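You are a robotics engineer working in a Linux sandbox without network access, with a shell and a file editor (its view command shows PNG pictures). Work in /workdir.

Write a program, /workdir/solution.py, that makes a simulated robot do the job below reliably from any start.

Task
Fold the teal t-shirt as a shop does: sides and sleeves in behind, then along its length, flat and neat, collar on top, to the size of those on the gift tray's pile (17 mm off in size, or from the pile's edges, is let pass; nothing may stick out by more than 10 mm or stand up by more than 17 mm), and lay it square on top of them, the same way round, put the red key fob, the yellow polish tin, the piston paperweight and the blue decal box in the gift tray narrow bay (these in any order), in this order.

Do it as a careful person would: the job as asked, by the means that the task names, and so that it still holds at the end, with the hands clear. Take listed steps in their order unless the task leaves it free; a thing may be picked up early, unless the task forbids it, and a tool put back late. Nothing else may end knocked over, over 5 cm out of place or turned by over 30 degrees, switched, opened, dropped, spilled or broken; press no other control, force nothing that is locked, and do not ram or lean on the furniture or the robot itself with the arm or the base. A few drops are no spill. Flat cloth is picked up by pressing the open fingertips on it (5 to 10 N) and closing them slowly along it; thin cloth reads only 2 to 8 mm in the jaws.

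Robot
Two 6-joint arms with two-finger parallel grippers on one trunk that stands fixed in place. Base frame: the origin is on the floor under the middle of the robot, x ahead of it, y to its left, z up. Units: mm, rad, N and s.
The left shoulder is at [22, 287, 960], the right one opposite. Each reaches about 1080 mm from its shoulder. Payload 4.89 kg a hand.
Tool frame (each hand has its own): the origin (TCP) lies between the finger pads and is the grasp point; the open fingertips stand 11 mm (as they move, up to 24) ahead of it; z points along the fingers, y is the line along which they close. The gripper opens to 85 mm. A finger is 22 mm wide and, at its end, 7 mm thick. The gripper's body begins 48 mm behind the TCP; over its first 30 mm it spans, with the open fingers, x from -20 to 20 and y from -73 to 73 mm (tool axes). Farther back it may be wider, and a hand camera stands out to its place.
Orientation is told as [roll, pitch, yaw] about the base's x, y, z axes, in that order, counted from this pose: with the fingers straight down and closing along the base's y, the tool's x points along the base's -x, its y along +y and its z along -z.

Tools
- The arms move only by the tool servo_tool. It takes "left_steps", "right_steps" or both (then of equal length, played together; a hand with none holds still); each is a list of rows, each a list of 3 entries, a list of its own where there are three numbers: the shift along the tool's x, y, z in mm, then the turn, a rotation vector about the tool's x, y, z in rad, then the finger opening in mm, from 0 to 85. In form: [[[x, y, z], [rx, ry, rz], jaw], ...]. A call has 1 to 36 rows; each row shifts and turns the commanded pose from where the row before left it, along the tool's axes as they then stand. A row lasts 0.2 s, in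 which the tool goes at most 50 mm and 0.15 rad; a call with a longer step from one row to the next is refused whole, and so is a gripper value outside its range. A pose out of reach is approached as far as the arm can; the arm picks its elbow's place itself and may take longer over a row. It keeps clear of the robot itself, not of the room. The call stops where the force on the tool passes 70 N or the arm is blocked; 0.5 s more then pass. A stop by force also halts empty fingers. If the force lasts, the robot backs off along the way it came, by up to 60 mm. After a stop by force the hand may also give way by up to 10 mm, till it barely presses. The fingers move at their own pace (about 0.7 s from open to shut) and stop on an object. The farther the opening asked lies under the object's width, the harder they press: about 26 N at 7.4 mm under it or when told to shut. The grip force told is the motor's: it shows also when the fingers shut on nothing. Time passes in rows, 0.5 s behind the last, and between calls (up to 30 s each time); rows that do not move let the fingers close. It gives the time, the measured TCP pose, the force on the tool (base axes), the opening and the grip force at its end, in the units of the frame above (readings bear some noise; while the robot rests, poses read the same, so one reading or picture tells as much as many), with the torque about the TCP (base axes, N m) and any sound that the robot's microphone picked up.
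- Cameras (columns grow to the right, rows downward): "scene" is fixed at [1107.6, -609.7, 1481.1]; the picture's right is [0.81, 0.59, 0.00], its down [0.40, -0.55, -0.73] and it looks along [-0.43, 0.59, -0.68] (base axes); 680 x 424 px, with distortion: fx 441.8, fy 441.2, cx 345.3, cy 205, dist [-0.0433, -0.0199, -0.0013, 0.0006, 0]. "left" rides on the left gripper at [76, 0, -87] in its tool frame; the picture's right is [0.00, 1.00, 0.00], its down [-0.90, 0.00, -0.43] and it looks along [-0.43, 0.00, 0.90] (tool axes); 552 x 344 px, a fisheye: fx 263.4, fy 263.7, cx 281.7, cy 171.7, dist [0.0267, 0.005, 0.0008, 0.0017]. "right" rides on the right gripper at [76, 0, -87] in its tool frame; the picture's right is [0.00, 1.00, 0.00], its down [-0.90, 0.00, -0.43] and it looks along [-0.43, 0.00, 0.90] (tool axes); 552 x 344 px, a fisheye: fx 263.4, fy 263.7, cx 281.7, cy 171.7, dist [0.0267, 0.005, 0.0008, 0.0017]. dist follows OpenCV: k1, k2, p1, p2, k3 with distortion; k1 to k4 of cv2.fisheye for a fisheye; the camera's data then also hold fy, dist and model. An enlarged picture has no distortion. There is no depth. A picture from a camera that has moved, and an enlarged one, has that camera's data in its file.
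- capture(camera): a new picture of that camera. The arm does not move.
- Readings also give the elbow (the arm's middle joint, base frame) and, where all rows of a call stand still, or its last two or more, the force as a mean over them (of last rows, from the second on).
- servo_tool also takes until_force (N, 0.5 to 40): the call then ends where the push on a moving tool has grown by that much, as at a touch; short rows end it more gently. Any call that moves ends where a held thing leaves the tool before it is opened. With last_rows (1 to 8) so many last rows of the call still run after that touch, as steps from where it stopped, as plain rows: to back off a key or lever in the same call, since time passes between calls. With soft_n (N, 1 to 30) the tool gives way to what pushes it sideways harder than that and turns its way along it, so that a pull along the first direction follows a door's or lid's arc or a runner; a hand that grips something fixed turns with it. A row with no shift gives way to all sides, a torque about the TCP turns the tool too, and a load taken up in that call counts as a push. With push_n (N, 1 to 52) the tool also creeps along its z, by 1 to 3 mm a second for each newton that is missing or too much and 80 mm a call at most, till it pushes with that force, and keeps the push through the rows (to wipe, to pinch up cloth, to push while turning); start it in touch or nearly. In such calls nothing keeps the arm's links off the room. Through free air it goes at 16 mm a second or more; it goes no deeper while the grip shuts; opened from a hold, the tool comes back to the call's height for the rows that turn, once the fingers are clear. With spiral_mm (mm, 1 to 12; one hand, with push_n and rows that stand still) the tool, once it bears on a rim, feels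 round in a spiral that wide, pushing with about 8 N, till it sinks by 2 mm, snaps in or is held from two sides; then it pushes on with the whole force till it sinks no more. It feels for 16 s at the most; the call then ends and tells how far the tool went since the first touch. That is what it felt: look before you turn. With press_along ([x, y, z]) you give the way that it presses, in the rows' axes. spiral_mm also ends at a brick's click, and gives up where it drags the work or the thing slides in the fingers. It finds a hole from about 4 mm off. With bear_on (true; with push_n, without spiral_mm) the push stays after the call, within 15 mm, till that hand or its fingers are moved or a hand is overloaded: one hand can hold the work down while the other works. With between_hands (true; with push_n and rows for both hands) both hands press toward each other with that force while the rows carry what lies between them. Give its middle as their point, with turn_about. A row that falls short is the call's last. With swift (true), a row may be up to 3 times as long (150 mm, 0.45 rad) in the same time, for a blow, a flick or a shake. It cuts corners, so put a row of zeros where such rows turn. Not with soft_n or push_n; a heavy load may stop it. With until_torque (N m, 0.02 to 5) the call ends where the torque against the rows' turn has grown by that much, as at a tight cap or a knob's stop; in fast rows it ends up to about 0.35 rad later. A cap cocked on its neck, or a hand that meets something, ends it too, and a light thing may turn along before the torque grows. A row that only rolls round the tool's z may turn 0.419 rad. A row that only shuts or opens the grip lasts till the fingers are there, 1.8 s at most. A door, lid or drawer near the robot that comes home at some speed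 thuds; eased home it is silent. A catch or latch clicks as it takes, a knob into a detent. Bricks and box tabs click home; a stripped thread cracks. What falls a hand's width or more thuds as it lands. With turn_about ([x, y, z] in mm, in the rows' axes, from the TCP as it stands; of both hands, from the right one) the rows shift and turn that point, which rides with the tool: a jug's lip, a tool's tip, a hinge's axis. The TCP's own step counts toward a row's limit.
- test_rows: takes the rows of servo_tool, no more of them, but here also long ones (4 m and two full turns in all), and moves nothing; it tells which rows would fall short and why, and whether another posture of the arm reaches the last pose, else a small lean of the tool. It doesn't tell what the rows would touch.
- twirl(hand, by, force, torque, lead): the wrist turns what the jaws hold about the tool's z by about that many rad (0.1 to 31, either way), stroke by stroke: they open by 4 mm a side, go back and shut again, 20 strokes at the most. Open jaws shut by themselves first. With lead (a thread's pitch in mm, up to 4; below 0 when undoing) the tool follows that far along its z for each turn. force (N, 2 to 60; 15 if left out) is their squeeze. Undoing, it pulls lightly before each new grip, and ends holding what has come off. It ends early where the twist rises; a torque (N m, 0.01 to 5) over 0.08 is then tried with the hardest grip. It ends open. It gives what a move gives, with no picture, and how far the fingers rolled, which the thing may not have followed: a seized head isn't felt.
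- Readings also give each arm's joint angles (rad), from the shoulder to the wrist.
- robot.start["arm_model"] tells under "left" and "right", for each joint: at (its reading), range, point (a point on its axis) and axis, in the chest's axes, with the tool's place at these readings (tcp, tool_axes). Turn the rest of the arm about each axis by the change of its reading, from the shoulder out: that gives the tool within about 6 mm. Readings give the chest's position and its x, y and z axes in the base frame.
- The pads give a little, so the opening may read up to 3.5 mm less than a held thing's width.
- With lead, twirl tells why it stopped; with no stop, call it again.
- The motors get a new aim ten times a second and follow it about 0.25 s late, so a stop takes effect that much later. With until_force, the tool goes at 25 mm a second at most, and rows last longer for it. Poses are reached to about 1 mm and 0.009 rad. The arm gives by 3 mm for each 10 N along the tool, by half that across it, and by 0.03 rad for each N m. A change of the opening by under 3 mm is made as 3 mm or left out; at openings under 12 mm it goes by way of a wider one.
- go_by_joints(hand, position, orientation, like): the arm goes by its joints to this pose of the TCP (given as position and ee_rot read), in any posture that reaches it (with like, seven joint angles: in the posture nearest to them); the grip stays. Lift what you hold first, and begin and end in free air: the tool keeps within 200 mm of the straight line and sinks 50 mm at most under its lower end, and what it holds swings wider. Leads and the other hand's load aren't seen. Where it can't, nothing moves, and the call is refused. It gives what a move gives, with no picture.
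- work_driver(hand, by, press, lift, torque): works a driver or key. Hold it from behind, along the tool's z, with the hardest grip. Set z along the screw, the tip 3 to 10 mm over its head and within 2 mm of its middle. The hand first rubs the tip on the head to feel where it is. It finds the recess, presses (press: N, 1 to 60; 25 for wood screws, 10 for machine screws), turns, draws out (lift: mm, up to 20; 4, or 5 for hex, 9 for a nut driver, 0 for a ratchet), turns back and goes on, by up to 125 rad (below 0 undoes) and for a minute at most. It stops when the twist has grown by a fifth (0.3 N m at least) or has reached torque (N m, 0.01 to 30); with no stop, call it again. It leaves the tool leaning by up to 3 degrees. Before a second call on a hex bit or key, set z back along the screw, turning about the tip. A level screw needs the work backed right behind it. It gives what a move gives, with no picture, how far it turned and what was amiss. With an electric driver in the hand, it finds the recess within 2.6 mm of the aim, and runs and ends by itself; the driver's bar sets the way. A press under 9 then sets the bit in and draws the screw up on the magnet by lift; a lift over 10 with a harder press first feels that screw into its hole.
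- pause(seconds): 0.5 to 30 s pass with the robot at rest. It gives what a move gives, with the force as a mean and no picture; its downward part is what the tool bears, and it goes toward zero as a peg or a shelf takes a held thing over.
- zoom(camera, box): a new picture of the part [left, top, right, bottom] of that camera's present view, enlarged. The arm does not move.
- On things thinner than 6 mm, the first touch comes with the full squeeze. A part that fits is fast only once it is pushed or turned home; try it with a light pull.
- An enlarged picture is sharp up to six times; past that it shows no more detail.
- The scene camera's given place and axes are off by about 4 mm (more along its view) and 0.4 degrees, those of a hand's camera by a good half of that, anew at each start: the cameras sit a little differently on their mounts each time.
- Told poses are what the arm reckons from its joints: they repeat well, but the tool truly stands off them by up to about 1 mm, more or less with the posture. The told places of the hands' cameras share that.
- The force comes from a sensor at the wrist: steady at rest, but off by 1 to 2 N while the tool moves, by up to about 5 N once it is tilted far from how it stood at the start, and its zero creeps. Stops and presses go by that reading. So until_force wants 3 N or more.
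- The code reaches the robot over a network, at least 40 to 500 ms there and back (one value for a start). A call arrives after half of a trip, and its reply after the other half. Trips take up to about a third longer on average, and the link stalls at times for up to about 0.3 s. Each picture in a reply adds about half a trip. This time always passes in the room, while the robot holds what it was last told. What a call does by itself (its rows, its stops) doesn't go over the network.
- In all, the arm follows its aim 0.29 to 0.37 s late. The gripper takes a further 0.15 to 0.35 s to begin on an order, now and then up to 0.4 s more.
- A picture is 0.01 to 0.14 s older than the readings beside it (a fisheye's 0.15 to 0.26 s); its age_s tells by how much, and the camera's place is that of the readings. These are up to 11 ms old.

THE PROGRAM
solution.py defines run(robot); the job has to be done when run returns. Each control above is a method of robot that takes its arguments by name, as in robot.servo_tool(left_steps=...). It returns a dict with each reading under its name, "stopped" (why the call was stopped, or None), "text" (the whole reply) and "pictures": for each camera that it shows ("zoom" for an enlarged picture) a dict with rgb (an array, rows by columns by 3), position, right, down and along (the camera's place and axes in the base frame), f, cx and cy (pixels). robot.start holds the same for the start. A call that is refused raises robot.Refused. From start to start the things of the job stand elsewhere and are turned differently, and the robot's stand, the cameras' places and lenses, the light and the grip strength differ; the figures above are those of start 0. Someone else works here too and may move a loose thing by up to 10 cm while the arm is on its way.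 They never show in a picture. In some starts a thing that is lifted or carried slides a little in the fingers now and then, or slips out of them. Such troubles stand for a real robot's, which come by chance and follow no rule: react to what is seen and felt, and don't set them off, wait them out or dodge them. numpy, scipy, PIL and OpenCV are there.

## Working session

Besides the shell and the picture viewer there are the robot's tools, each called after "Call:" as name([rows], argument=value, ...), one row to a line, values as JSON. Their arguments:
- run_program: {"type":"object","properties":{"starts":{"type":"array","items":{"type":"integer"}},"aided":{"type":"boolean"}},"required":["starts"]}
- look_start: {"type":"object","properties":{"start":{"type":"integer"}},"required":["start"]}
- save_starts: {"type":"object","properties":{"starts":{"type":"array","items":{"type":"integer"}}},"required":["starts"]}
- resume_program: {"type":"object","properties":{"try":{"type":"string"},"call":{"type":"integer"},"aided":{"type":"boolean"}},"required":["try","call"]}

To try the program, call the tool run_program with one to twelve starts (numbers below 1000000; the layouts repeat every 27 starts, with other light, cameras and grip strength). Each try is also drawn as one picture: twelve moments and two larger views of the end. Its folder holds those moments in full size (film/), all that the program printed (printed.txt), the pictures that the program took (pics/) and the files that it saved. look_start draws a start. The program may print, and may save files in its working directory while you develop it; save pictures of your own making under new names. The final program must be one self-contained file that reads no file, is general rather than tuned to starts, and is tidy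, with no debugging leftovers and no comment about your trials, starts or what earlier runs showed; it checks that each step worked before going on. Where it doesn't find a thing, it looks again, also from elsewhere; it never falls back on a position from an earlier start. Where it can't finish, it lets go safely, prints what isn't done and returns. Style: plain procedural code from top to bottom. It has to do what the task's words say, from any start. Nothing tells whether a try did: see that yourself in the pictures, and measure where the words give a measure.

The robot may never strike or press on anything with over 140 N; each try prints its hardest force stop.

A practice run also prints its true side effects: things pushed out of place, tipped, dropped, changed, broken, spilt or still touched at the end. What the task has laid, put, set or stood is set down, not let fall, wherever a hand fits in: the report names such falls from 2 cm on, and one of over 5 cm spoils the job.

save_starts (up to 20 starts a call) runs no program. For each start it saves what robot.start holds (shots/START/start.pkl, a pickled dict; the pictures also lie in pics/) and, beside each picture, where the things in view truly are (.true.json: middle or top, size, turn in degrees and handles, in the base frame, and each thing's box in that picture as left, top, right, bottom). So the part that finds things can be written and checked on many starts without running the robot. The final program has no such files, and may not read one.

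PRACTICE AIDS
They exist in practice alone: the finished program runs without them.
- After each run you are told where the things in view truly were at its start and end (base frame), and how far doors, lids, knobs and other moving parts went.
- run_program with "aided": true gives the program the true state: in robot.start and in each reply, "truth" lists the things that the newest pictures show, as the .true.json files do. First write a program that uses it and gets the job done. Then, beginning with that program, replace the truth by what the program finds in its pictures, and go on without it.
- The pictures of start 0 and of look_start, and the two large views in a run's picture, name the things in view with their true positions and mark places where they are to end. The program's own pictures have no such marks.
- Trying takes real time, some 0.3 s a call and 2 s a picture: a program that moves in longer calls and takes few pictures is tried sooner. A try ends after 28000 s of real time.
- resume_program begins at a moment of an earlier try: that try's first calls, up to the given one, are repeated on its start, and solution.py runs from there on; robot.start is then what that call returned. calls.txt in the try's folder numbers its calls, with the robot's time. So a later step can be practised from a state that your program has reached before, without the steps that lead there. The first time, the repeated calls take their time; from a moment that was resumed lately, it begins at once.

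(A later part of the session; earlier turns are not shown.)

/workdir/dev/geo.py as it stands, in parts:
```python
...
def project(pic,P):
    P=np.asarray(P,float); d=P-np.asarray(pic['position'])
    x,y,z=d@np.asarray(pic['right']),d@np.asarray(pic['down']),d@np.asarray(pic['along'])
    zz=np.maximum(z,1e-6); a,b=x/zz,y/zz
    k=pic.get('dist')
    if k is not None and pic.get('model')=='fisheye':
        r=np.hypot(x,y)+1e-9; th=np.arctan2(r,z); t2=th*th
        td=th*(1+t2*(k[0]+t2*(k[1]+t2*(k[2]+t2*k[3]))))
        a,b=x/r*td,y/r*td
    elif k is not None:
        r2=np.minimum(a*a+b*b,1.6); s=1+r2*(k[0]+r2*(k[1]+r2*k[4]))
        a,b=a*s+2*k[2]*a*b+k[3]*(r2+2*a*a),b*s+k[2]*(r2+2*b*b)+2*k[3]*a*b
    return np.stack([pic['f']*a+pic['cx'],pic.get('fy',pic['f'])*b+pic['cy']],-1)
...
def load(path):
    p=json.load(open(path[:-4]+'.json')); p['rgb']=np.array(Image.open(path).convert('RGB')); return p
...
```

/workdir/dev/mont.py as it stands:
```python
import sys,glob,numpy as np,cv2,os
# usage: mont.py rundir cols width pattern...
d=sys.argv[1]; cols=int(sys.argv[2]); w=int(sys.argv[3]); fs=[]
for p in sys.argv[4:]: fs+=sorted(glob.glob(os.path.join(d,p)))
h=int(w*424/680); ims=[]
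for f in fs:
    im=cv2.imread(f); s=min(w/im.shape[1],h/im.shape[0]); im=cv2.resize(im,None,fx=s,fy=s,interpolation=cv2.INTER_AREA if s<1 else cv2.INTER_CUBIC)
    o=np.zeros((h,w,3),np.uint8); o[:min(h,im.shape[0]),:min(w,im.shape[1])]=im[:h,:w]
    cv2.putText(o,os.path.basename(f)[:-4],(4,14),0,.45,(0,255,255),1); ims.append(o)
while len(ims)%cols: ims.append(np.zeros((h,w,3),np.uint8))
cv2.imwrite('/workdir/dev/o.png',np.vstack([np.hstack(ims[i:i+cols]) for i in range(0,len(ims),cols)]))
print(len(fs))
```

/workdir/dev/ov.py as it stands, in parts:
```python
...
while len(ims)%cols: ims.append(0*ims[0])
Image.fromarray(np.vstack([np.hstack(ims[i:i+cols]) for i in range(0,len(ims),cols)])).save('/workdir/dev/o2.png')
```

Call:
run_program(starts=[1,2,5,6,7,8,13,11,14,15,20,0], aided=true)

```text
start 1: the program ran to its end; ended at 100 s after 37 calls; force stops 0; side effects: none; picture: runs/012_start1/film.png
truly, at the start (base frame, mm): teal t-shirt middle [882.0, 374.0, 742.0], its own corners (two of the hem, then the upper outer ends) [[686.0, 581.0, 742.0], [623.0, 254.0, 742.0], [947.0, 104.0, 743.0], [1042.0, 600.0, 743.0]], the middle of its top edge [1081.0, 335.0, 742.0], 100% lying open; red key fob middle [912.0, -321.0, 748.0], turned -43.0 degrees; gift tray narrow bay top [691.0, -116.0, 744.0], turned -87.0 degrees; yellow polish tin middle [721.0, -355.0, 751.0], turned 69.0 degrees; piston paperweight middle [670.0, -445.0, 759.0], turned -108.0 degrees; blue decal box middle [828.0, -350.0, 750.0], turned -64.0 degrees
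truly, at the end (base frame, mm): teal t-shirt middle [878.0, -102.0, 787.0], its own corners (two of the hem, then the upper outer ends) [[904.0, -31.0, 766.0], [918.0, -139.0, 766.0], [982.0, -167.0, 766.0], [952.0, -46.0, 766.0]], the middle of its top edge [937.0, -98.0, 766.0], 24% lying open; red key fob middle [912.0, -321.0, 748.0], turned -43.0 degrees; gift tray narrow bay top [691.0, -116.0, 744.0], turned -87.0 degrees; yellow polish tin middle [721.0, -355.0, 751.0], turned 69.0 degrees; piston paperweight middle [670.0, -445.0, 759.0], turned -108.0 degrees; blue decal box middle [828.0, -350.0, 750.0], turned -64.0 degrees; gift tray middle [846.0, -108.0, 751.0], turned -87.0 degrees

start 2: the program ran to its end; ended at 88 s after 37 calls; force stops 0; side effects: none; picture: runs/012_start2/film.png
truly, at the start (base frame, mm): teal t-shirt middle [887.0, 431.0, 742.0], its own corners (two of the hem, then the upper outer ends) [[693.0, 640.0, 742.0], [627.0, 313.0, 742.0], [950.0, 161.0, 743.0], [1049.0, 655.0, 743.0]], the middle of its top edge [1086.0, 391.0, 742.0], 100% lying open; red key fob middle [734.0, -309.0, 748.0], turned 5.0 degrees; gift tray narrow bay top [743.0, -96.0, 744.0], turned -93.0 degrees; yellow polish tin middle [648.0, -306.0, 751.0], turned -4.0 degrees; piston paperweight middle [725.0, -394.0, 759.0], turned -79.0 degrees; blue decal box middle [879.0, -382.0, 750.0], turned 39.0 degrees
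truly, at the end (base frame, mm): teal t-shirt middle [931.0, -106.0, 782.0], its own corners (two of the hem, then the upper outer ends) [[965.0, -73.0, 768.0], [957.0, -138.0, 766.0], [1024.0, -193.0, 772.0], [1020.0, -21.0, 766.0]], the middle of its top edge [997.0, -129.0, 772.0], 27% lying open; red key fob middle [734.0, -309.0, 748.0], turned 5.0 degrees; gift tray narrow bay top [743.0, -96.0, 744.0], turned -93.0 degrees; yellow polish tin middle [648.0, -306.0, 751.0], turned -4.0 degrees; piston paperweight middle [725.0, -394.0, 759.0], turned -79.0 degrees; blue decal box middle [879.0, -382.0, 750.0], turned 39.0 degrees

start 5: the program ran to its end; ended at 57 s after 25 calls; force stops 0; side effects: gt tee is still touched; picture: runs/012_start5/film.png
truly, at the start (base frame, mm): teal t-shirt middle [843.0, 369.0, 742.0], its own corners (two of the hem, then the upper outer ends) [[609.0, 532.0, 742.0], [615.0, 199.0, 742.0], [962.0, 119.0, 743.0], [953.0, 623.0, 743.0]], the middle of its top edge [1046.0, 373.0, 742.0], 100% lying open; red key fob middle [839.0, -318.0, 748.0], turned -106.0 degrees; gift tray narrow bay top [698.0, -108.0, 744.0], turned -88.0 degrees; yellow polish tin middle [736.0, -318.0, 751.0], turned 96.0 degrees; piston paperweight middle [661.0, -372.0, 759.0], turned -21.0 degrees; blue decal box middle [775.0, -435.0, 750.0], turned 139.0 degrees
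truly, at the end (base frame, mm): teal t-shirt middle [826.0, 431.0, 748.0], its own corners (two of the hem, then the upper outer ends) [[644.0, 335.0, 742.0], [694.0, 269.0, 742.0], [876.0, 527.0, 746.0], [898.0, 426.0, 741.0]], the middle of its top edge [968.0, 545.0, 742.0], 48% lying open; red key fob middle [839.0, -318.0, 748.0], turned -106.0 degrees; gift tray narrow bay top [698.0, -108.0, 744.0], turned -88.0 degrees; yellow polish tin middle [736.0, -318.0, 751.0], turned 96.0 degrees; piston paperweight middle [661.0, -372.0, 759.0], turned -21.0 degrees; blue decal box middle [775.0, -435.0, 750.0], turned 139.0 degrees; tape measure middle [1215.0, 640.0, 773.0], turned -70.0 degrees

start 6: the program ran to its end; ended at 60 s after 25 calls; force stops 0; side effects: gt tee is still touched; picture: runs/012_start6/film.png
truly, at the start (base frame, mm): teal t-shirt middle [877.0, 521.0, 742.0], its own corners (two of the hem, then the upper outer ends) [[643.0, 685.0, 742.0], [646.0, 352.0, 742.0], [993.0, 269.0, 743.0], [989.0, 774.0, 743.0]], the middle of its top edge [1079.0, 522.0, 742.0], 100% lying open; red key fob middle [926.0, -183.0, 748.0], turned 99.0 degrees; gift tray narrow bay top [763.0, 61.0, 744.0], turned -90.0 degrees; yellow polish tin middle [649.0, -153.0, 751.0], turned 140.0 degrees; piston paperweight middle [735.0, -177.0, 759.0], turned -135.0 degrees; blue decal box middle [853.0, -312.0, 750.0], turned -103.0 degrees; gift tray middle [918.0, 60.0, 751.0], turned -90.0 degrees; folded teal t-shirt middle [961.0, 61.0, 754.0], turned -91.0 degrees
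truly, at the end (base frame, mm): teal t-shirt middle [834.0, 434.0, 750.0], its own corners (two of the hem, then the upper outer ends) [[665.0, 349.0, 742.0], [699.0, 289.0, 742.0], [865.0, 525.0, 748.0], [875.0, 432.0, 741.0]], the middle of its top edge [947.0, 562.0, 742.0], 43% lying open; red key fob middle [926.0, -183.0, 748.0], turned 99.0 degrees; gift tray narrow bay top [767.0, 52.0, 744.0], turned -89.0 degrees; yellow polish tin middle [649.0, -153.0, 751.0], turned 140.0 degrees; piston paperweight middle [735.0, -177.0, 759.0], turned -135.0 degrees; blue decal box middle [853.0, -312.0, 750.0], turned -103.0 degrees; gift tray middle [922.0, 54.0, 751.0], turned -89.0 degrees; folded teal t-shirt middle [964.0, 56.0, 754.0], turned -90.0 degrees

start 7: the program ran to its end; ended at 102 s after 37 calls; force stops 0; side effects: none; picture: runs/012_start7/film.png
truly, at the start (base frame, mm): teal t-shirt middle [892.0, 386.0, 742.0], its own corners (two of the hem, then the upper outer ends) [[673.0, 568.0, 742.0], [649.0, 236.0, 742.0], [988.0, 126.0, 743.0], [1025.0, 629.0, 743.0]], the middle of its top edge [1094.0, 371.0, 742.0], 100% lying open; red key fob middle [902.0, -242.0, 748.0], turned -65.0 degrees; gift tray narrow bay top [741.0, -51.0, 744.0], turned -90.0 degrees; yellow polish tin middle [710.0, -287.0, 751.0], turned -20.0 degrees; piston paperweight middle [706.0, -384.0, 759.0], turned 70.0 degrees; blue decal box middle [867.0, -333.0, 750.0], turned -103.0 degrees; gift tray middle [897.0, -52.0, 751.0], turned -90.0 degrees
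truly, at the end (base frame, mm): teal t-shirt middle [911.0, -46.0, 783.0], its own corners (two of the hem, then the upper outer ends) [[997.0, -14.0, 773.0], [984.0, -92.0, 772.0], [1008.0, -47.0, 766.0], [946.0, -87.0, 777.0]], the middle of its top edge [1009.0, -37.0, 776.0], 24% lying open; red key fob middle [902.0, -242.0, 748.0], turned -65.0 degrees; gift tray narrow bay top [741.0, -51.0, 744.0], turned -90.0 degrees; yellow polish tin middle [710.0, -287.0, 751.0], turned -20.0 degrees; piston paperweight middle [706.0, -384.0, 759.0], turned 70.0 degrees; blue decal box middle [867.0, -333.0, 750.0], turned -103.0 degrees

start 8: the program ran to its end; ended at 67 s after 25 calls; force stops 0; side effects: gt tee is still touched; picture: runs/012_start8/film.png
truly, at the start (base frame, mm): teal t-shirt middle [889.0, 436.0, 742.0], its own corners (two of the hem, then the upper outer ends) [[675.0, 626.0, 742.0], [641.0, 295.0, 742.0], [976.0, 173.0, 743.0], [1029.0, 675.0, 743.0]], the middle of its top edge [1090.0, 415.0, 742.0], 100% lying open; red key fob middle [817.0, -199.0, 748.0], turned 2.0 degrees; gift tray narrow bay top [691.0, -1.0, 744.0], turned -90.0 degrees; yellow polish tin middle [691.0, -217.0, 751.0], turned -83.0 degrees; piston paperweight middle [715.0, -303.0, 759.0], turned -123.0 degrees; blue decal box middle [852.0, -286.0, 750.0], turned -167.0 degrees
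truly, at the end (base frame, mm): teal t-shirt middle [850.0, 413.0, 747.0], its own corners (two of the hem, then the upper outer ends) [[672.0, 304.0, 742.0], [713.0, 261.0, 741.0], [909.0, 511.0, 746.0], [932.0, 406.0, 741.0]], the middle of its top edge [991.0, 536.0, 742.0], 49% lying open; red key fob middle [817.0, -199.0, 748.0], turned 2.0 degrees; gift tray narrow bay top [691.0, -1.0, 744.0], turned -90.0 degrees; yellow polish tin middle [691.0, -217.0, 751.0], turned -83.0 degrees; piston paperweight middle [715.0, -303.0, 759.0], turned -123.0 degrees; blue decal box middle [852.0, -286.0, 750.0], turned -167.0 degrees; gift tray middle [846.0, -1.0, 751.0], turned -90.0 degrees; folded teal t-shirt middle [889.0, 0.0, 754.0], turned -91.0 degrees

start 13: the program ran to its end; ended at 100 s after 37 calls; force stops 0; side effects: none; picture: runs/012_start13/film.png
truly, at the start (base frame, mm): teal t-shirt middle [884.0, 294.0, 742.0], its own corners (two of the hem, then the upper outer ends) [[680.0, 493.0, 742.0], [630.0, 164.0, 742.0], [960.0, 27.0, 743.0], [1035.0, 526.0, 743.0]], the middle of its top edge [1085.0, 264.0, 742.0], 100% lying open; red key fob middle [654.0, -385.0, 748.0], turned -13.0 degrees; gift tray narrow bay top [769.0, -139.0, 744.0], turned -97.0 degrees; yellow polish tin middle [645.0, -287.0, 751.0], turned 166.0 degrees; piston paperweight middle [677.0, -513.0, 759.0], turned 1.0 degrees; blue decal box middle [920.0, -424.0, 750.0], turned -70.0 degrees; gift tray middle [923.0, -158.0, 751.0], turned -97.0 degrees; folded teal t-shirt middle [966.0, -163.0, 754.0], turned -98.0 degrees
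truly, at the end (base frame, mm): teal t-shirt middle [916.0, -139.0, 779.0], its own corners (two of the hem, then the upper outer ends) [[971.0, -98.0, 766.0], [961.0, -182.0, 766.0], [982.0, -141.0, 767.0], [1000.0, -63.0, 758.0]], the middle of its top edge [979.0, -193.0, 766.0], 24% lying open; red key fob middle [654.0, -385.0, 748.0], turned -13.0 degrees; gift tray narrow bay top [815.0, -145.0, 744.0], turned -97.0 degrees; yellow polish tin middle [645.0, -287.0, 751.0], turned 166.0 degrees; piston paperweight middle [677.0, -513.0, 759.0], turned 1.0 degrees; blue decal box middle [920.0, -424.0, 750.0], turned -70.0 degrees

start 11: the program ran to its end; ended at 92 s after 37 calls; force stops 0; side effects: none; picture: runs/012_start11/film.png
truly, at the start (base frame, mm): teal t-shirt middle [846.0, 434.0, 742.0], its own corners (two of the hem, then the upper outer ends) [[624.0, 614.0, 742.0], [605.0, 282.0, 742.0], [945.0, 176.0, 743.0], [974.0, 680.0, 743.0]], the middle of its top edge [1048.0, 423.0, 742.0], 100% lying open; red key fob middle [814.0, -247.0, 748.0], turned -65.0 degrees; gift tray narrow bay top [752.0, -48.0, 744.0], turned -86.0 degrees; yellow polish tin middle [639.0, -191.0, 751.0], turned 49.0 degrees; piston paperweight middle [724.0, -314.0, 759.0], turned -168.0 degrees; blue decal box middle [916.0, -260.0, 750.0], turned -133.0 degrees; gift tray middle [907.0, -37.0, 751.0], turned -86.0 degrees
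truly, at the end (base frame, mm): teal t-shirt middle [950.0, -26.0, 787.0], its own corners (two of the hem, then the upper outer ends) [[1041.0, -5.0, 778.0], [1030.0, -12.0, 768.0], [1060.0, -26.0, 766.0], [968.0, -18.0, 788.0]], the middle of its top edge [1037.0, -26.0, 784.0], 23% lying open; red key fob middle [814.0, -247.0, 748.0], turned -65.0 degrees; gift tray narrow bay top [752.0, -48.0, 744.0], turned -86.0 degrees; yellow polish tin middle [639.0, -191.0, 751.0], turned 49.0 degrees; piston paperweight middle [724.0, -314.0, 759.0], turned -168.0 degrees; blue decal box middle [916.0, -260.0, 750.0], turned -133.0 degrees

start 14: the program ran to its end; ended at 95 s after 37 calls; force stops 0; side effects: none; picture: runs/012_start14/film.png
truly, at the start (base frame, mm): teal t-shirt middle [886.0, 397.0, 742.0], its own corners (two of the hem, then the upper outer ends) [[669.0, 583.0, 742.0], [640.0, 252.0, 742.0], [977.0, 136.0, 743.0], [1022.0, 638.0, 743.0]], the middle of its top edge [1087.0, 379.0, 742.0], 100% lying open; red key fob middle [822.0, -276.0, 748.0], turned -91.0 degrees; gift tray narrow bay top [695.0, -23.0, 744.0], turned -94.0 degrees; yellow polish tin middle [694.0, -374.0, 751.0], turned -166.0 degrees; piston paperweight middle [733.0, -293.0, 759.0], turned -141.0 degrees; blue decal box middle [827.0, -349.0, 750.0], turned 123.0 degrees
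truly, at the end (base frame, mm): teal t-shirt middle [905.0, -23.0, 783.0], its own corners (two of the hem, then the upper outer ends) [[933.0, -5.0, 766.0], [943.0, -45.0, 767.0], [987.0, -21.0, 793.0], [989.0, 53.0, 750.0]], the middle of its top edge [979.0, -66.0, 772.0], 27% lying open; red key fob middle [822.0, -276.0, 748.0], turned -91.0 degrees; gift tray narrow bay top [695.0, -23.0, 744.0], turned -94.0 degrees; yellow polish tin middle [694.0, -374.0, 751.0], turned -166.0 degrees; piston paperweight middle [733.0, -293.0, 759.0], turned -141.0 degrees; blue decal box middle [827.0, -349.0, 750.0], turned 123.0 degrees

start 15: the program ran to its end; ended at 63 s after 25 calls; force stops 0; side effects: gt tee is still touched; picture: runs/012_start15/film.png
truly, at the start (base frame, mm): teal t-shirt middle [864.0, 450.0, 742.0], its own corners (two of the hem, then the upper outer ends) [[634.0, 620.0, 742.0], [629.0, 287.0, 742.0], [974.0, 195.0, 743.0], [982.0, 700.0, 743.0]], the middle of its top edge [1066.0, 446.0, 742.0], 100% lying open; red key fob middle [845.0, -265.0, 748.0], turned -93.0 degrees; gift tray narrow bay top [740.0, -27.0, 744.0], turned -96.0 degrees; yellow polish tin middle [711.0, -283.0, 751.0], turned -106.0 degrees; piston paperweight middle [683.0, -389.0, 759.0], turned 179.0 degrees; blue decal box middle [914.0, -338.0, 750.0], turned -103.0 degrees; gift tray middle [895.0, -42.0, 751.0], turned -96.0 degrees
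truly, at the end (base frame, mm): teal t-shirt middle [837.0, 432.0, 749.0], its own corners (two of the hem, then the upper outer ends) [[656.0, 341.0, 742.0], [696.0, 282.0, 742.0], [874.0, 525.0, 745.0], [896.0, 425.0, 741.0]], the middle of its top edge [951.0, 568.0, 742.0], 45% lying open; red key fob middle [845.0, -265.0, 748.0], turned -93.0 degrees; gift tray narrow bay top [740.0, -27.0, 744.0], turned -96.0 degrees; yellow polish tin middle [711.0, -283.0, 751.0], turned -106.0 degrees; piston paperweight middle [683.0, -389.0, 759.0], turned 179.0 degrees; blue decal box middle [914.0, -338.0, 750.0], turned -103.0 degrees

start 20: the program ran to its end; ended at 86 s after 37 calls; force stops 0; side effects: none; picture: runs/012_start20/film.png
truly, at the start (base frame, mm): teal t-shirt middle [962.0, 443.0, 742.0], its own corners (two of the hem, then the upper outer ends) [[739.0, 621.0, 742.0], [722.0, 288.0, 742.0], [1064.0, 185.0, 743.0], [1089.0, 689.0, 743.0]], the middle of its top edge [1165.0, 432.0, 742.0], 100% lying open; red key fob middle [950.0, -273.0, 748.0], turned -138.0 degrees; gift tray narrow bay top [795.0, -64.0, 744.0], turned -84.0 degrees; yellow polish tin middle [837.0, -273.0, 751.0], turned -144.0 degrees; piston paperweight middle [747.0, -362.0, 759.0], turned 17.0 degrees; blue decal box middle [889.0, -363.0, 750.0], turned -3.0 degrees
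truly, at the end (base frame, mm): teal t-shirt middle [971.0, -50.0, 783.0], its own corners (two of the hem, then the upper outer ends) [[1054.0, -17.0, 778.0], [1024.0, -33.0, 766.0], [1079.0, -52.0, 767.0], [987.0, -77.0, 788.0]], the middle of its top edge [1063.0, -28.0, 786.0], 25% lying open; red key fob middle [950.0, -273.0, 748.0], turned -138.0 degrees; gift tray narrow bay top [795.0, -64.0, 744.0], turned -84.0 degrees; yellow polish tin middle [837.0, -273.0, 751.0], turned -144.0 degrees; piston paperweight middle [747.0, -362.0, 759.0], turned 17.0 degrees; blue decal box middle [889.0, -363.0, 750.0], turned -3.0 degrees

start 0: the program ran to its end; ended at 97 s after 37 calls; force stops 0; side effects: none; picture: runs/012_start0/film.png
truly, at the start (base frame, mm): teal t-shirt middle [913.0, 400.0, 742.0], its own corners (two of the hem, then the upper outer ends) [[700.0, 589.0, 742.0], [666.0, 258.0, 742.0], [1002.0, 138.0, 743.0], [1052.0, 640.0, 743.0]], the middle of its top edge [1115.0, 380.0, 742.0], 100% lying open; red key fob middle [891.0, -275.0, 748.0], turned -64.0 degrees; gift tray narrow bay top [743.0, -38.0, 744.0], turned -96.0 degrees; yellow polish tin middle [774.0, -271.0, 751.0], turned 122.0 degrees; piston paperweight middle [677.0, -259.0, 759.0], turned 171.0 degrees; blue decal box middle [815.0, -373.0, 750.0], turned -17.0 degrees
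truly, at the end (base frame, mm): teal t-shirt middle [946.0, -50.0, 785.0], its own corners (two of the hem, then the upper outer ends) [[1004.0, 1.0, 766.0], [962.0, -80.0, 766.0], [1031.0, -98.0, 766.0], [1027.0, 15.0, 768.0]], the middle of its top edge [1016.0, -73.0, 777.0], 25% lying open; red key fob middle [891.0, -275.0, 748.0], turned -64.0 degrees; gift tray narrow bay top [743.0, -38.0, 744.0], turned -96.0 degrees; yellow polish tin middle [774.0, -271.0, 751.0], turned 122.0 degrees; piston paperweight middle [677.0, -259.0, 759.0], turned 171.0 degrees; blue decal box middle [815.0, -373.0, 750.0], turned -17.0 degrees
```

```bash
ls /workdir/runs | tail -12
```

```text
012_start0
012_start1
012_start11
012_start13
012_start14
012_start15
012_start2
012_start20
012_start5
012_start6
012_start7
012_start8
```

```bash
cd /workdir/dev; cut -c1-200 ../runs/012_start1/log.txt | grep -v STOP; tail -3 ../runs/012_start5/log.txt | cut -c1-300; ls ../runs/012_start1/pics | grep png | tr '\n' ' '
cat > strip.py <<'E'
import sys,glob,ast,re
from geo import *
# strip.py run cam idx cx cy bearing hu hv z res cols
run,cam,idx=sys.argv[1],sys.argv[2],int(sys.argv[3]); cx,cy,b,hu,hv,z,res=map(float,sys.argv[4:11]); cols=int(sys.argv[11])
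ims=[]
for d in sorted(glob.glob(f'../runs/{run}_start*'),key=lambda s:int(s.split('start')[1])):
    fs=sorted(glob.glob(f'{d}/pics/*_{cam}.png'))
    if idx>=100: f=[x for x in fs if np.linalg.norm(np.array(json.load(open(x[:-4]+'.json'))['position'][:2])-[cx,cy])<idx][-1]
    else: f=fs[idx]
    e=np.array([np.cos(np.radians(b)),np.sin(np.radians(b))]); n=np.array([-e[1],e[0]])
    U,V=np.meshgrid(np.arange(hu,-hu,-res),np.arange(hv,-hv,-res),indexing='ij')
    P=np.stack([cx+U*e[0]+V*n[0],cy+U*e[1]+V*n[1],U*0+z],-1); pic=load(f); uv=project(pic,P).astype(np.float32)
    im=cv2.remap(pic['rgb'],uv[...,0],uv[...,1],cv2.INTER_CUBIC)
    im=(255*(im/255.)**0.75).astype(np.uint8)
    for v in (-92,92): im[::6,int((hv-v)/res)]=(255,0,0)
    cv2.putText(im,d.split('start')[1],(3,14),0,.5,(255,0,0),2); ims.append(im)
while len(ims)%cols: ims.append(0*ims[0])
Image.fromarray(np.vstack([np.hstack(ims[i:i+cols]) for i in range(0,len(ims),cols)])).save('/workdir/dev/o2.png')
E
python3 strip.py 012 left 165 812 466 40 250 130 752 1 6
```

```text
start 1 /workdir/runs/012_start1
slack {'left': 161, 'right': 105} clear 406
drag 28 pred [586. 287.] 5.2
touch left t 12.0 p [709.7, 334.8, 753.8] cmd [709.7, 334.8, 753.8] F [0.4, 0.1, 1.9] gap 85.1 0.3 stop stopped in row 4 (left hand): the force on the tool changed by as much as was asked; the command
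   expected [710.  335.5 753. ]
got {'name': 'teal t-shirt', 'centre': [816.0, 310.0, 742.0], 'corners': [[601.0, 123.0, 742.0], [950.0, 71.0, 741.0], [908.0, 571.0, 743.0], [577.0, 454.0, 726.0]], 'top_z': 748.0, 'own_corners': [[5
frame [586. 289.] 5.2
slack {'left': 175, 'right': 329} clear 258
slack {'left': 106, 'right': 198} clear 56
touch left t 25.6 p [980.4, 229.0, 766.9] cmd [980.4, 229.0, 766.9] F [-1.4, -1.3, 0.6] gap 40.0 0.2 stop stopped in row 4 (left hand): the force on the tool changed by as much as was asked; the comma
touch right t 27.5 p [602.9, 194.8, 765.9] cmd [602.9, 194.8, 765.9] F [-1.0, 0.4, 3.7] gap 40.0 0.4 stop stopped in row 4 (right hand): the force on the tool changed by as much as was asked; the comm
shut left t 33.7 p [980.2, 228.4, 768.0] cmd [980.4, 229.0, 766.2] F [-0.7, -1.3, 2.6] gap 4.1 43.3 stop None
shut right t 33.7 p [602.5, 195.0, 766.9] cmd [602.9, 194.8, 765.2] F [-0.4, -0.5, 5.8] gap 4.4 12.3 stop None
slack {'left': 79, 'right': 137} clear 60
hang left t 39.6 p [939.5, 461.0, 1129.4] cmd [939.1, 461.2, 1129.4] F [-3.1, -1.6, -2.6] gap 4.1 42.8 stop None
hang right t 39.6 p [648.2, 215.7, 1128.8] cmd [647.8, 216.8, 1128.8] F [0.2, 0.4, 0.4] gap 4.1 10.8 stop None
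slack {'left': 75, 'right': 75} clear 79
down left t 49.5 p [1009.0, 486.3, 774.6] cmd [1008.8, 487.1, 774.4] F [-3.3, -1.3, -2.3] gap 4.1 41.9 stop None
down right t 49.5 p [718.7, 241.8, 774.5] cmd [717.5, 242.6, 773.8] F [0.2, 0.1, 1.9] gap 4.1 10.9 stop None
slack {'left': 67, 'right': 128} clear 127
strip {'name': 'teal t-shirt', 'centre': [839.0, 441.0, 746.0], 'corners': [[732.0, 221.0, 752.0], [1043.0, 501.0, 753.0], [937.0, 631.0, 750.0], [598.0, 370.0, 752.0]], 'top_z': 761.0, 'own_corners':
M [827. 434.] s -128
touch left t 62.9 p [828.2, 434.5, 765.8] cmd [828.2, 434.5, 765.8] F [-0.5, 0.1, 1.4] gap 50.0 0.3 stop stopped in row 7 (left hand): the force on the tool changed by as much as was asked; the comman
shut left t 69.1 p [828.6, 434.6, 768.4] cmd [828.2, 434.5, 765.1] F [0.4, 1.4, 7.7] gap 4.1 12.3 stop None
up left t 73.3 p [795.5, 403.6, 1033.0] cmd [796.8, 404.4, 1034.0] F [-0.6, 0.4, -1.2] gap 3.7 11.7 stop None
p0 83
laid left t 85.0 p [738.8, -114.1, 796.8] cmd [739.1, -113.5, 797.1] F [-0.3, -1.5, -1.8] gap 3.7 10.5 stop None
pushed left t 87.7 p [779.3, -111.7, 794.6] cmd [780.0, -111.3, 795.1] F [-1.8, -2.0, -1.5] gap 3.7 9.9 stop None
final {'name': 'teal t-shirt', 'centre': [878.0, -102.0, 787.0], 'corners': [[868.0, -228.0, 781.0], [996.0, -161.0, 768.0], [926.0, 22.0, 772.0], [767.0, -83.0, 777.0]], 'top_z': 828.0, 'own_corners'
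touch left t 51.7 p [829.7, 433.2, 759.0] cmd [829.7, 433.2, 759.0] F [-0.2, 0.0, 2.4] gap 80.0 1.0 stop stopped in row 7 (left hand): the force on the tool changed by as much as was asked; the commanded pose now lies on the row's line, as far along as the tool got
SHORT {'left': 10.0} , 1.0]]
aborted
000_left.png 000_right.png 000_scene.png 002_left.png 003_right.png 012_left.png 025_zoom.png 028_zoom.png 029_left.png 036_zoom.png 039_zoom.png 042_zoom.png 044_zoom.png 048_right.png 051_zoom.png 
```

View /workdir/dev/o2.png

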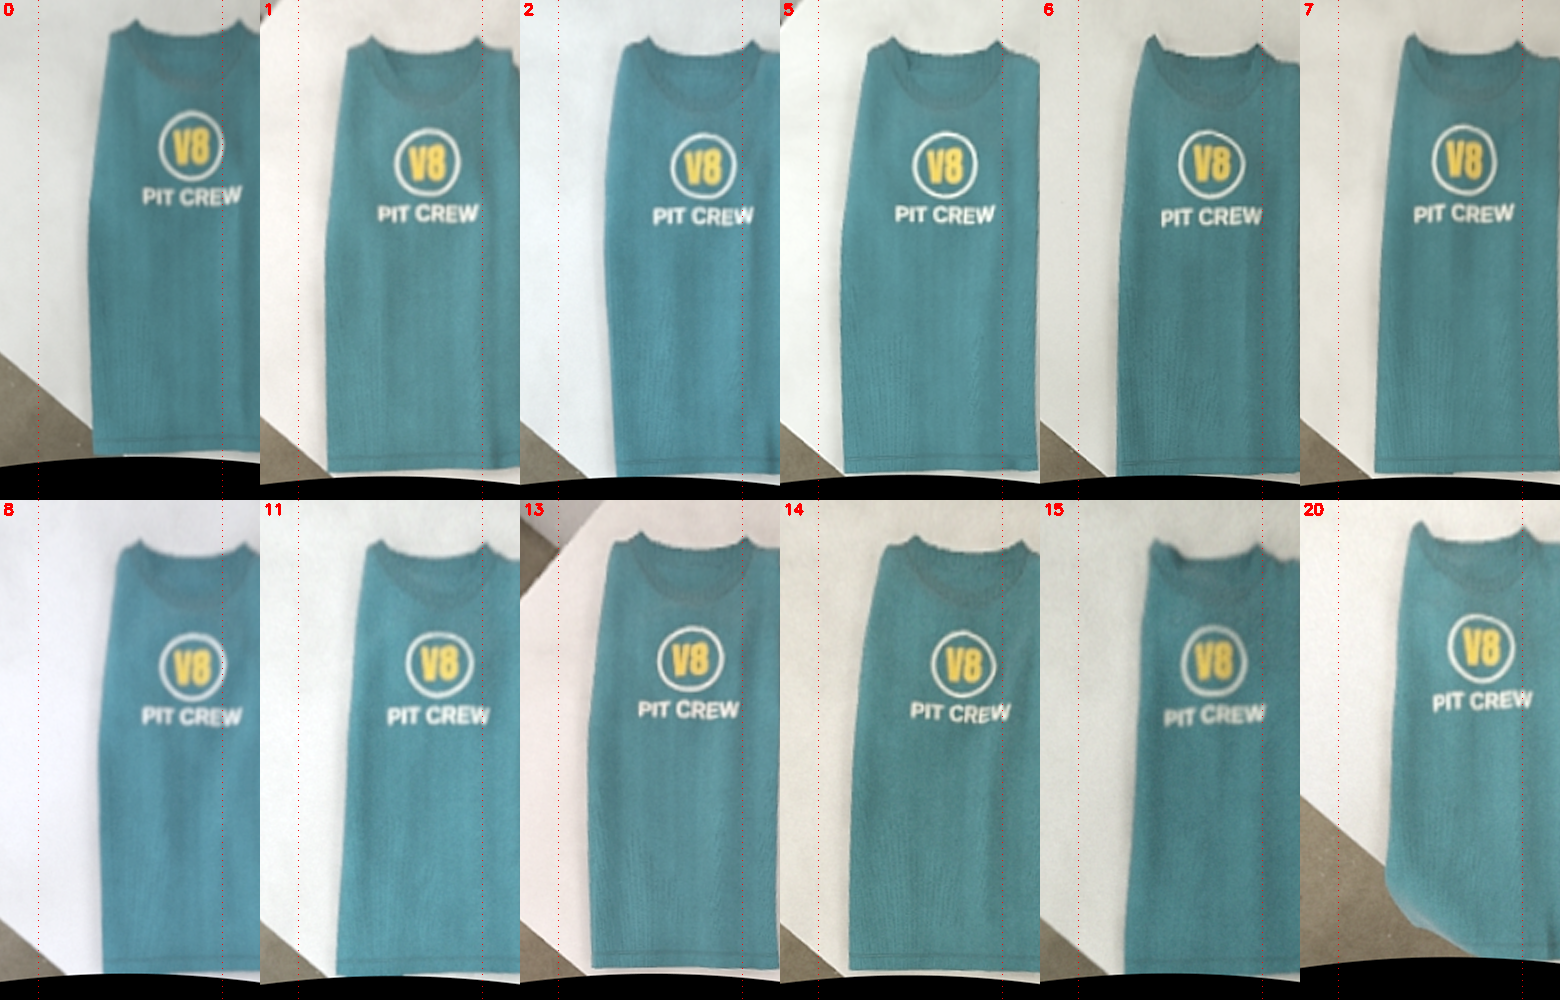

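```bash
cd /workdir/dev; python3 strip.py 012 left 175 838 436 40 245 135 752 1 6; python3 mont.py ../runs 4 480 '012_start[12]/pics/03[5-9]_zoom.png' '012_start[12]/pics/04*_zoom.png' '012_start[12]/pics/05*_zoom.png' '012_start1[13]/pics/03[5-9]_zoom.png' '012_start1[13]/pics/04*_zoom.png'; for i in 0 1 2 5 6 7 8 11 13 14 15 20; do echo $i $(grep -E "^strip" ../runs/012_start$i/log.txt | grep -o "top_z': [0-9]*") $(grep -E "^(drag|frame|M|p0) " ../runs/012_start$i/log.txt) $(grep -E "^shut" ../runs/012_start$i/log.txt | grep -o "gap.*stop" | sed 's/stop//;s/gap//'); done
```

```text
18
0 top_z': 761 drag 29 pred [627. 287.] 10.3 frame [626. 289.] 10.5 M [856. 428.] s -136 p0 99 3.9 6.1 3.1 11.7 4.5 5.7
1 top_z': 761 drag 28 pred [586. 287.] 5.2 frame [586. 289.] 5.2 M [827. 434.] s -128 p0 83 4.1 43.3 4.4 12.3 4.1 12.3
2 top_z': 762 drag 34 pred [581. 317.] 8.1 frame [580. 319.] 8.4 M [837. 422.] s -145 p0 79 3.7 28.1 3.7 9.6 5.5 4.8
5 top_z': 761 drag 12 pred [583. 310.] 6.8 frame [583. 310.] 6.8 M [828. 432.] s -131 3.6 13.9 3.6 10.4
6 top_z': 763 drag 29 pred [572. 384.] 13.7 frame [573. 384.] 14.5 M [826. 436.] s -126 3.6 7.7 4.0 12.8
7 top_z': 764 drag 16 pred [596. 359.] -1.3 frame [598. 358.] -1.7 M [827. 434.] s -128 p0 77 3.9 10.6 3.6 10.6 8.3 3.6
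8 top_z': 764 drag 14 pred [599. 421.] -3.2 frame [599. 421.] -3.8 M [845. 413.] s -156 4.3 6.5 4.0 4.8
11 top_z': 762 drag 23 pred [579. 339.] 9.7 frame [577. 338.] 10.4 M [832. 428.] s -136 p0 111 4.8 7.6 4.8 7.5 4.0 32.8
13 top_z': 761 drag 17 pred [594. 251.] 0.1 frame [594. 251.] 0.4 M [832. 428.] s -137 p0 -13 4.1 9.6 3.7 13.4 5.4 24.6
14 top_z': 761 drag 14 pred [597. 374.] -1.7 frame [597. 373.] -1.9 M [842. 417.] s -152 p0 125 4.9 27.4 4.1 9.3 6.5 4.2
15 top_z': 766 drag 23 pred [578. 347.] 10.4 frame [578. 346.] 11.3 M [826. 436.] s -127 3.6 12.3 3.6 12.8
20 top_z': 765 drag 46 pred [660. 238.] 20.9 frame [659. 236.] 21.9 M [844. 443.] s -117 p0 53 4.2 4.3 4.9 5.5 6.1 17.8
```

View /workdir/dev/o2.png

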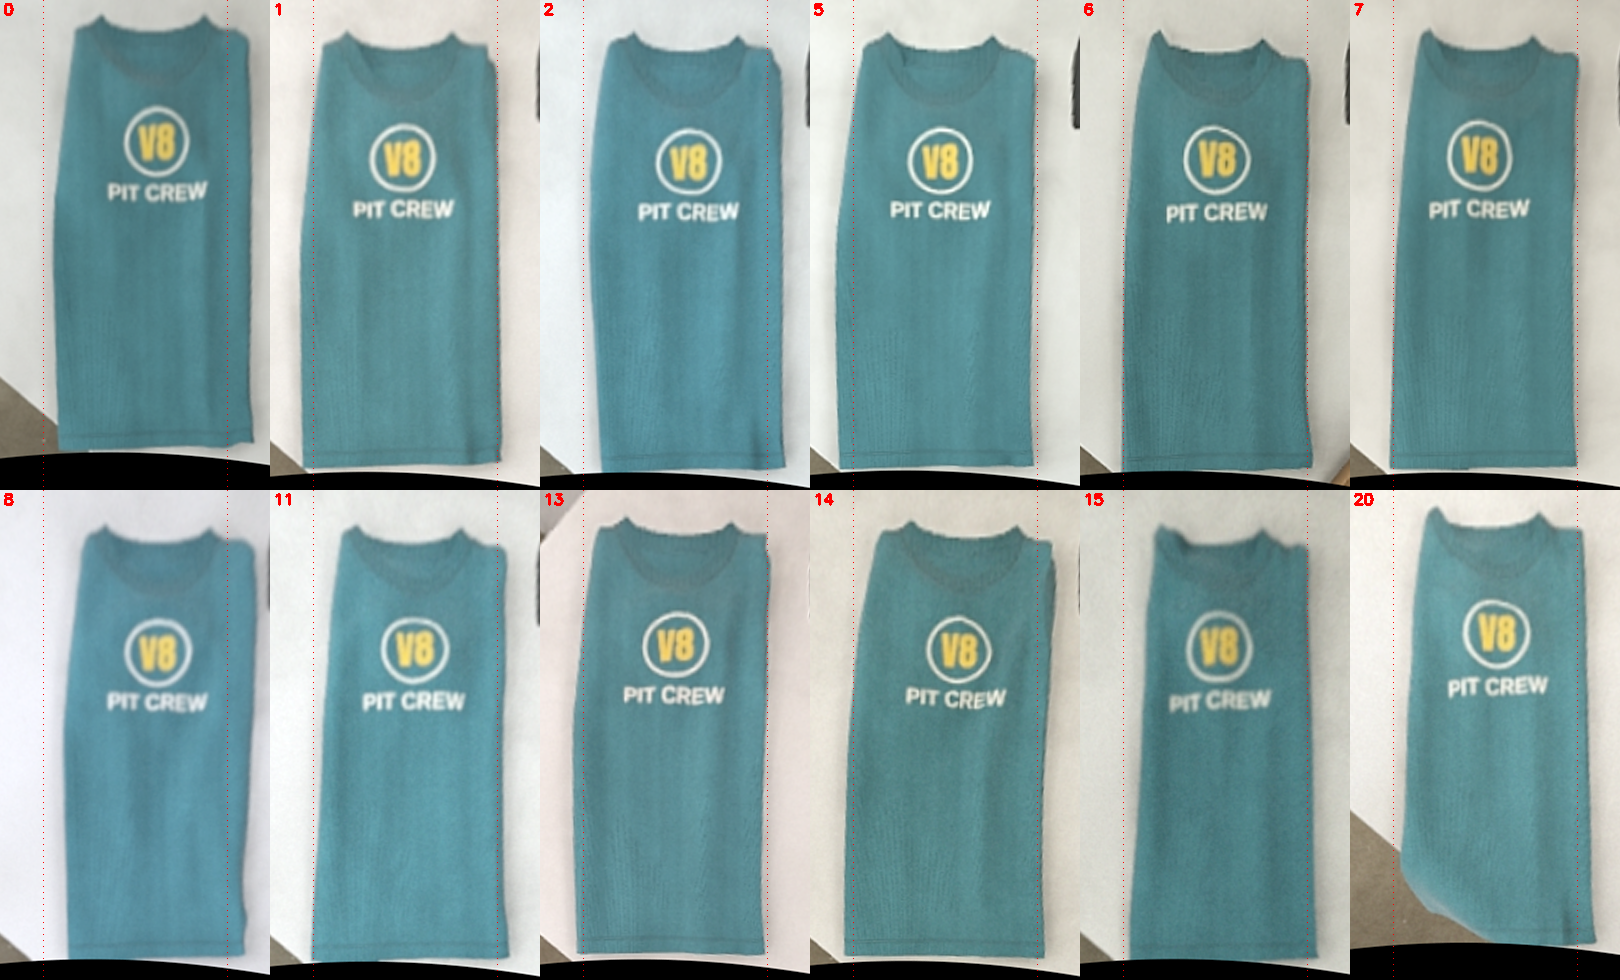

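View /workdir/dev/o.png

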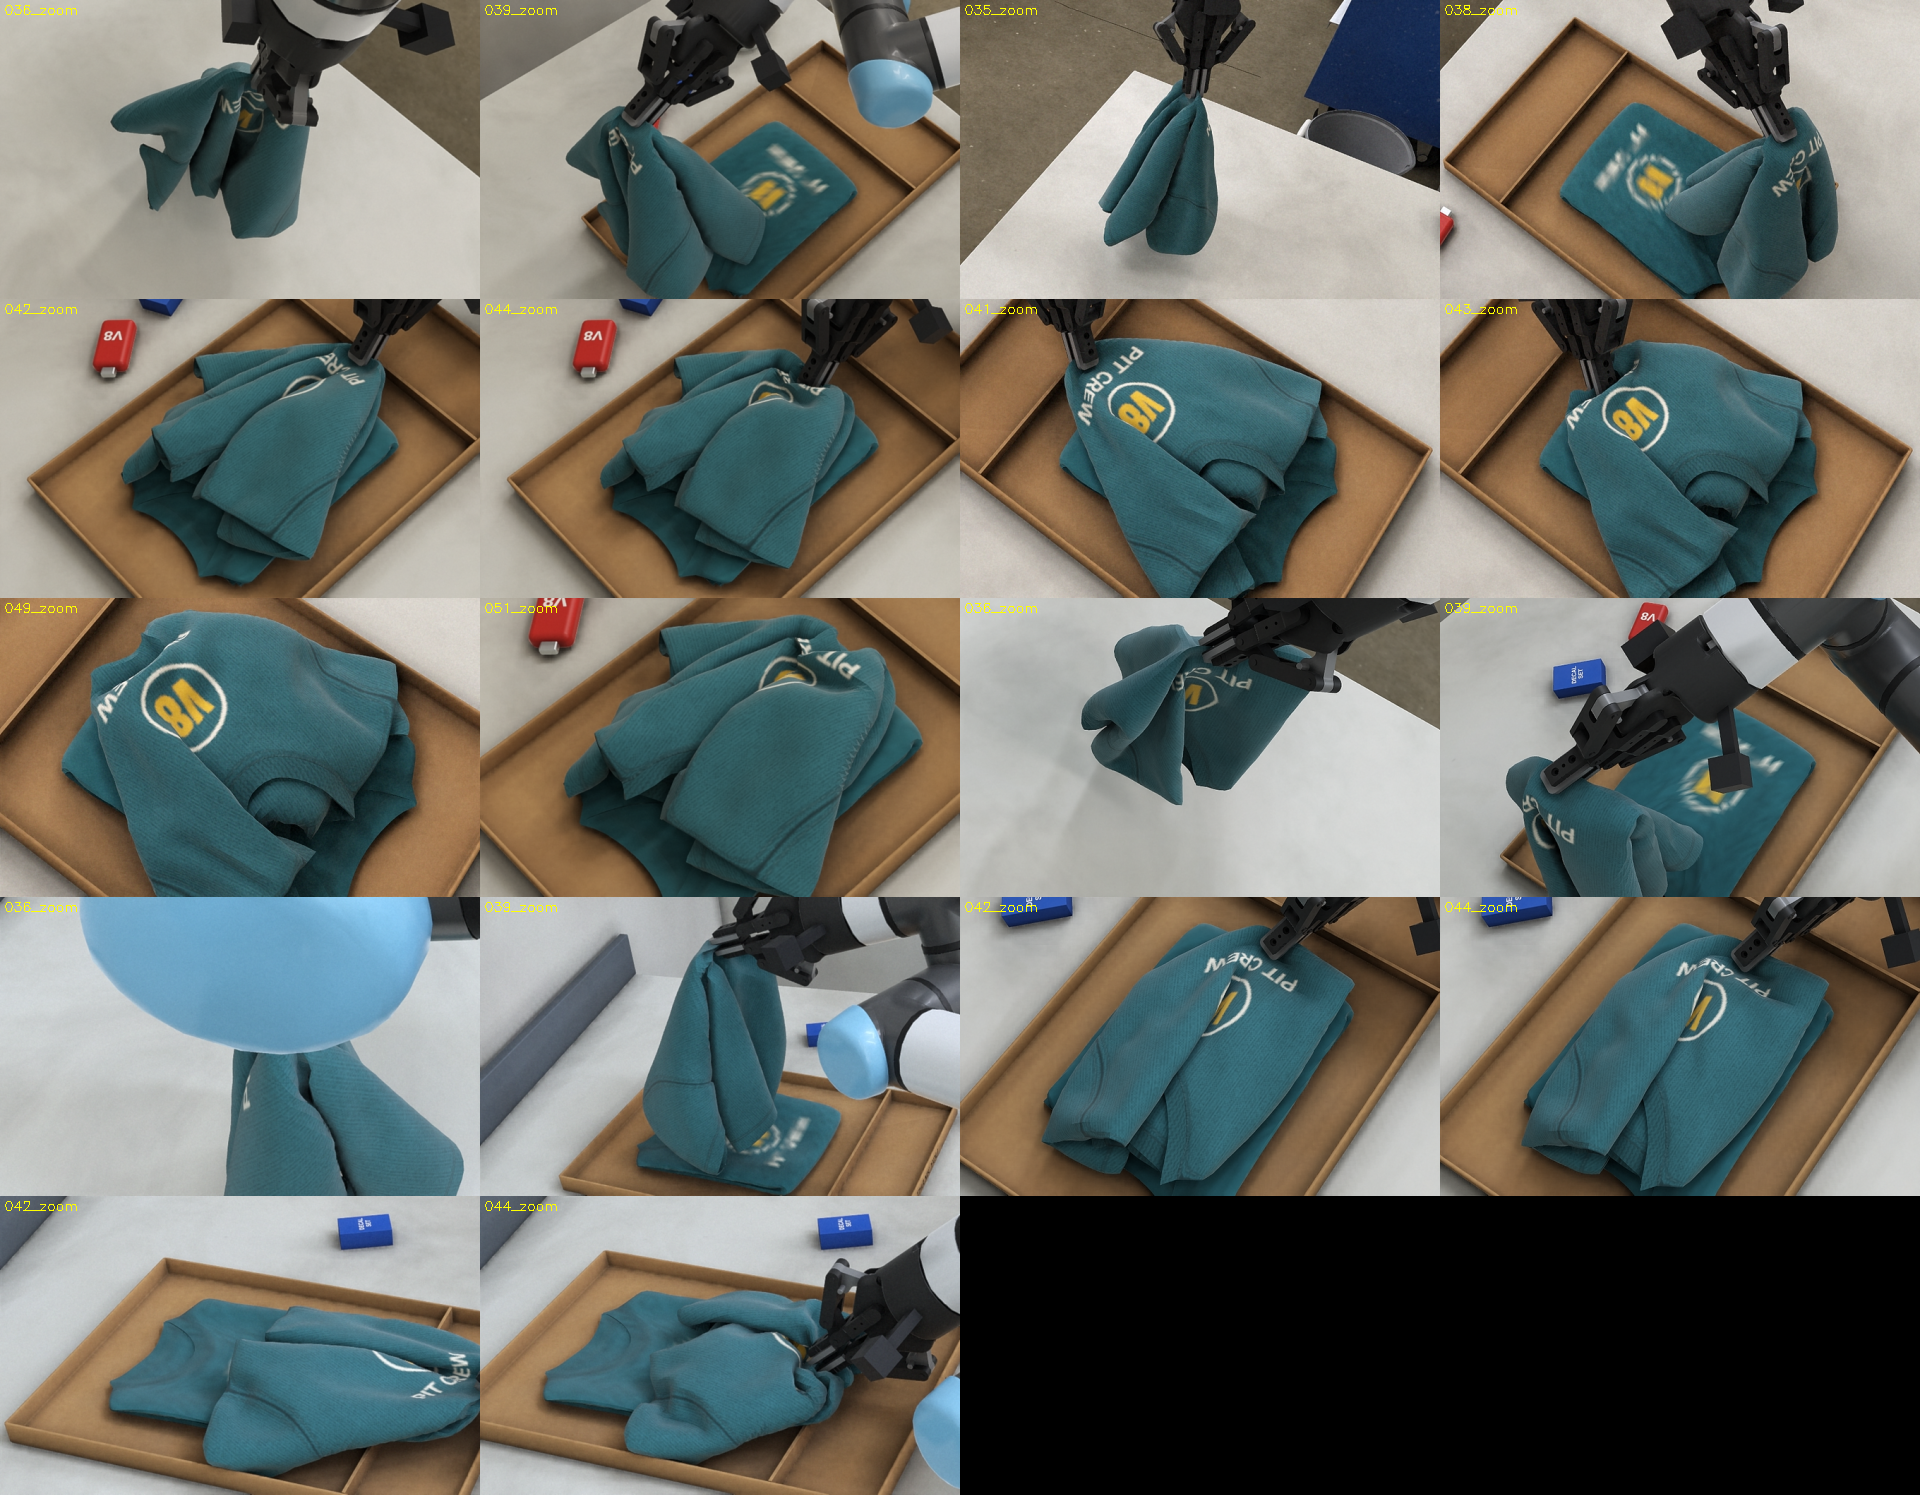

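```bash
cd /workdir/dev; cat > chain.py <<'E'
import numpy as np, itertools
def sim(rows,z0,L=215,tau=(0.1,0.1),damp=0.5,N=12,T=None,mu=0.8,trace=False):
    # batch: rows [B,R,2]; tip reach in the frame where the hand starts at x=0
    rows=np.asarray(rows,float); B,R,_=rows.shape; dt=0.002; l=L/N
    way=np.concatenate([np.zeros((B,1,2)),np.cumsum(rows,1)],1); way[...,1]+=np.reshape(z0,(-1,1))
    X=np.zeros((B,N+1,2)); X[...,1]=way[:,:1,1]-l*np.arange(N+1); V=0*X
    a=way[:,0].copy(); b=a.copy(); tr=[]; first=np.full((B,3),np.nan)
    for k in range(int((T or R*.2+.7)/dt)):
        t=min(k*dt/.2,R-1e-9); i=int(t); c=way[:,i]+(t-i)*(way[:,i+1]-way[:,i])
        a+=(c-a)*dt/tau[0]; b+=(a-b)*dt/tau[1]
        V[...,1]-=9810*dt; V*=1-damp*dt; P=X+V*dt; P[:,0]=b
        for it in range(8):
            for s in (0,1):
                d=P[:,s+1::2]-P[:,s:-1:2]; n=np.linalg.norm(d,axis=-1,keepdims=True); e=d*(1-l/n)*.5
                P[:,s+1::2]-=e; P[:,s:-1:2]+=e
                P[:,0]=b
        pen=np.maximum(-P[...,1],0); P[...,1]+=pen; dx=P[...,0]-X[...,0]; P[...,0]-=np.sign(dx)*np.minimum(np.abs(dx),mu*pen)
        new=(pen[:,-1]>0)&np.isnan(first[:,0]); first[new]=np.c_[np.full(new.sum(),k*dt),P[new,-1,0],b[new,0]]
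        V=(P-X)/dt; X=P
        if trace and k%25==0: tr.append(X.copy())
    return X,first,tr
if __name__=='__main__':
    C=[];K=[]
    for f,a,b,c in itertools.product((50,75,100,125),(0,25,50),(50,80,110,140),(0,-30)):
        z0=240; d=min(z0-a-b-50,140)
        C.append([[f,0],[f,-a],[c,-b],[-40-c,-d]]); K.append((f,a,b,c))
    out=[]
    for tau in ((0.05,0.05),(0.1,0.1),(0.2,0.03)):
        X,first,_=sim(C,240,tau=tau); out.append(X[:,-1,0]-2*np.array(K)[:,0])
    out=np.array(out).T
    for f in (50,75,100,125):
        I=[i for i in np.argsort(-out.min(1)) if K[i][0]==f][:5]
        for i in I: print(K[i],out[i].round())
E
time python3 chain.py
```

```text
(50, 0, 50, 0) [63. 39. 29.]
(50, 0, 50, -30) [60. 38. 28.]
(50, 0, 80, 0) [41. 22. 13.]
(50, 0, 80, -30) [46. 21. 12.]
(50, 0, 110, -30) [37.  9.  3.]
(75, 0, 50, 0) [97. 64. 47.]
(75, 0, 50, -30) [100.  70.  44.]
(75, 0, 80, -30) [71. 36. 21.]
(75, 0, 80, 0) [73. 33. 20.]
(75, 0, 110, -30) [46. 14.  3.]
(100, 0, 50, 0) [130. 102.  74.]
(100, 0, 50, -30) [115.  93.  72.]
(100, 0, 80, -30) [115.  64.  41.]
(100, 0, 80, 0) [114.  50.  32.]
(100, 0, 110, -30) [79. 24.  8.]
(125, 0, 50, 0) [134. 115.  94.]
(125, 0, 50, -30) [123. 105.  85.]
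(125, 0, 80, -30) [123. 106.  83.]
(125, 0, 80, 0) [135. 113.  62.]
(125, 25, 50, -30) [108.  57.  28.]
real	0m2.534s
user	0m2.472s
sys	0m0.038s
```

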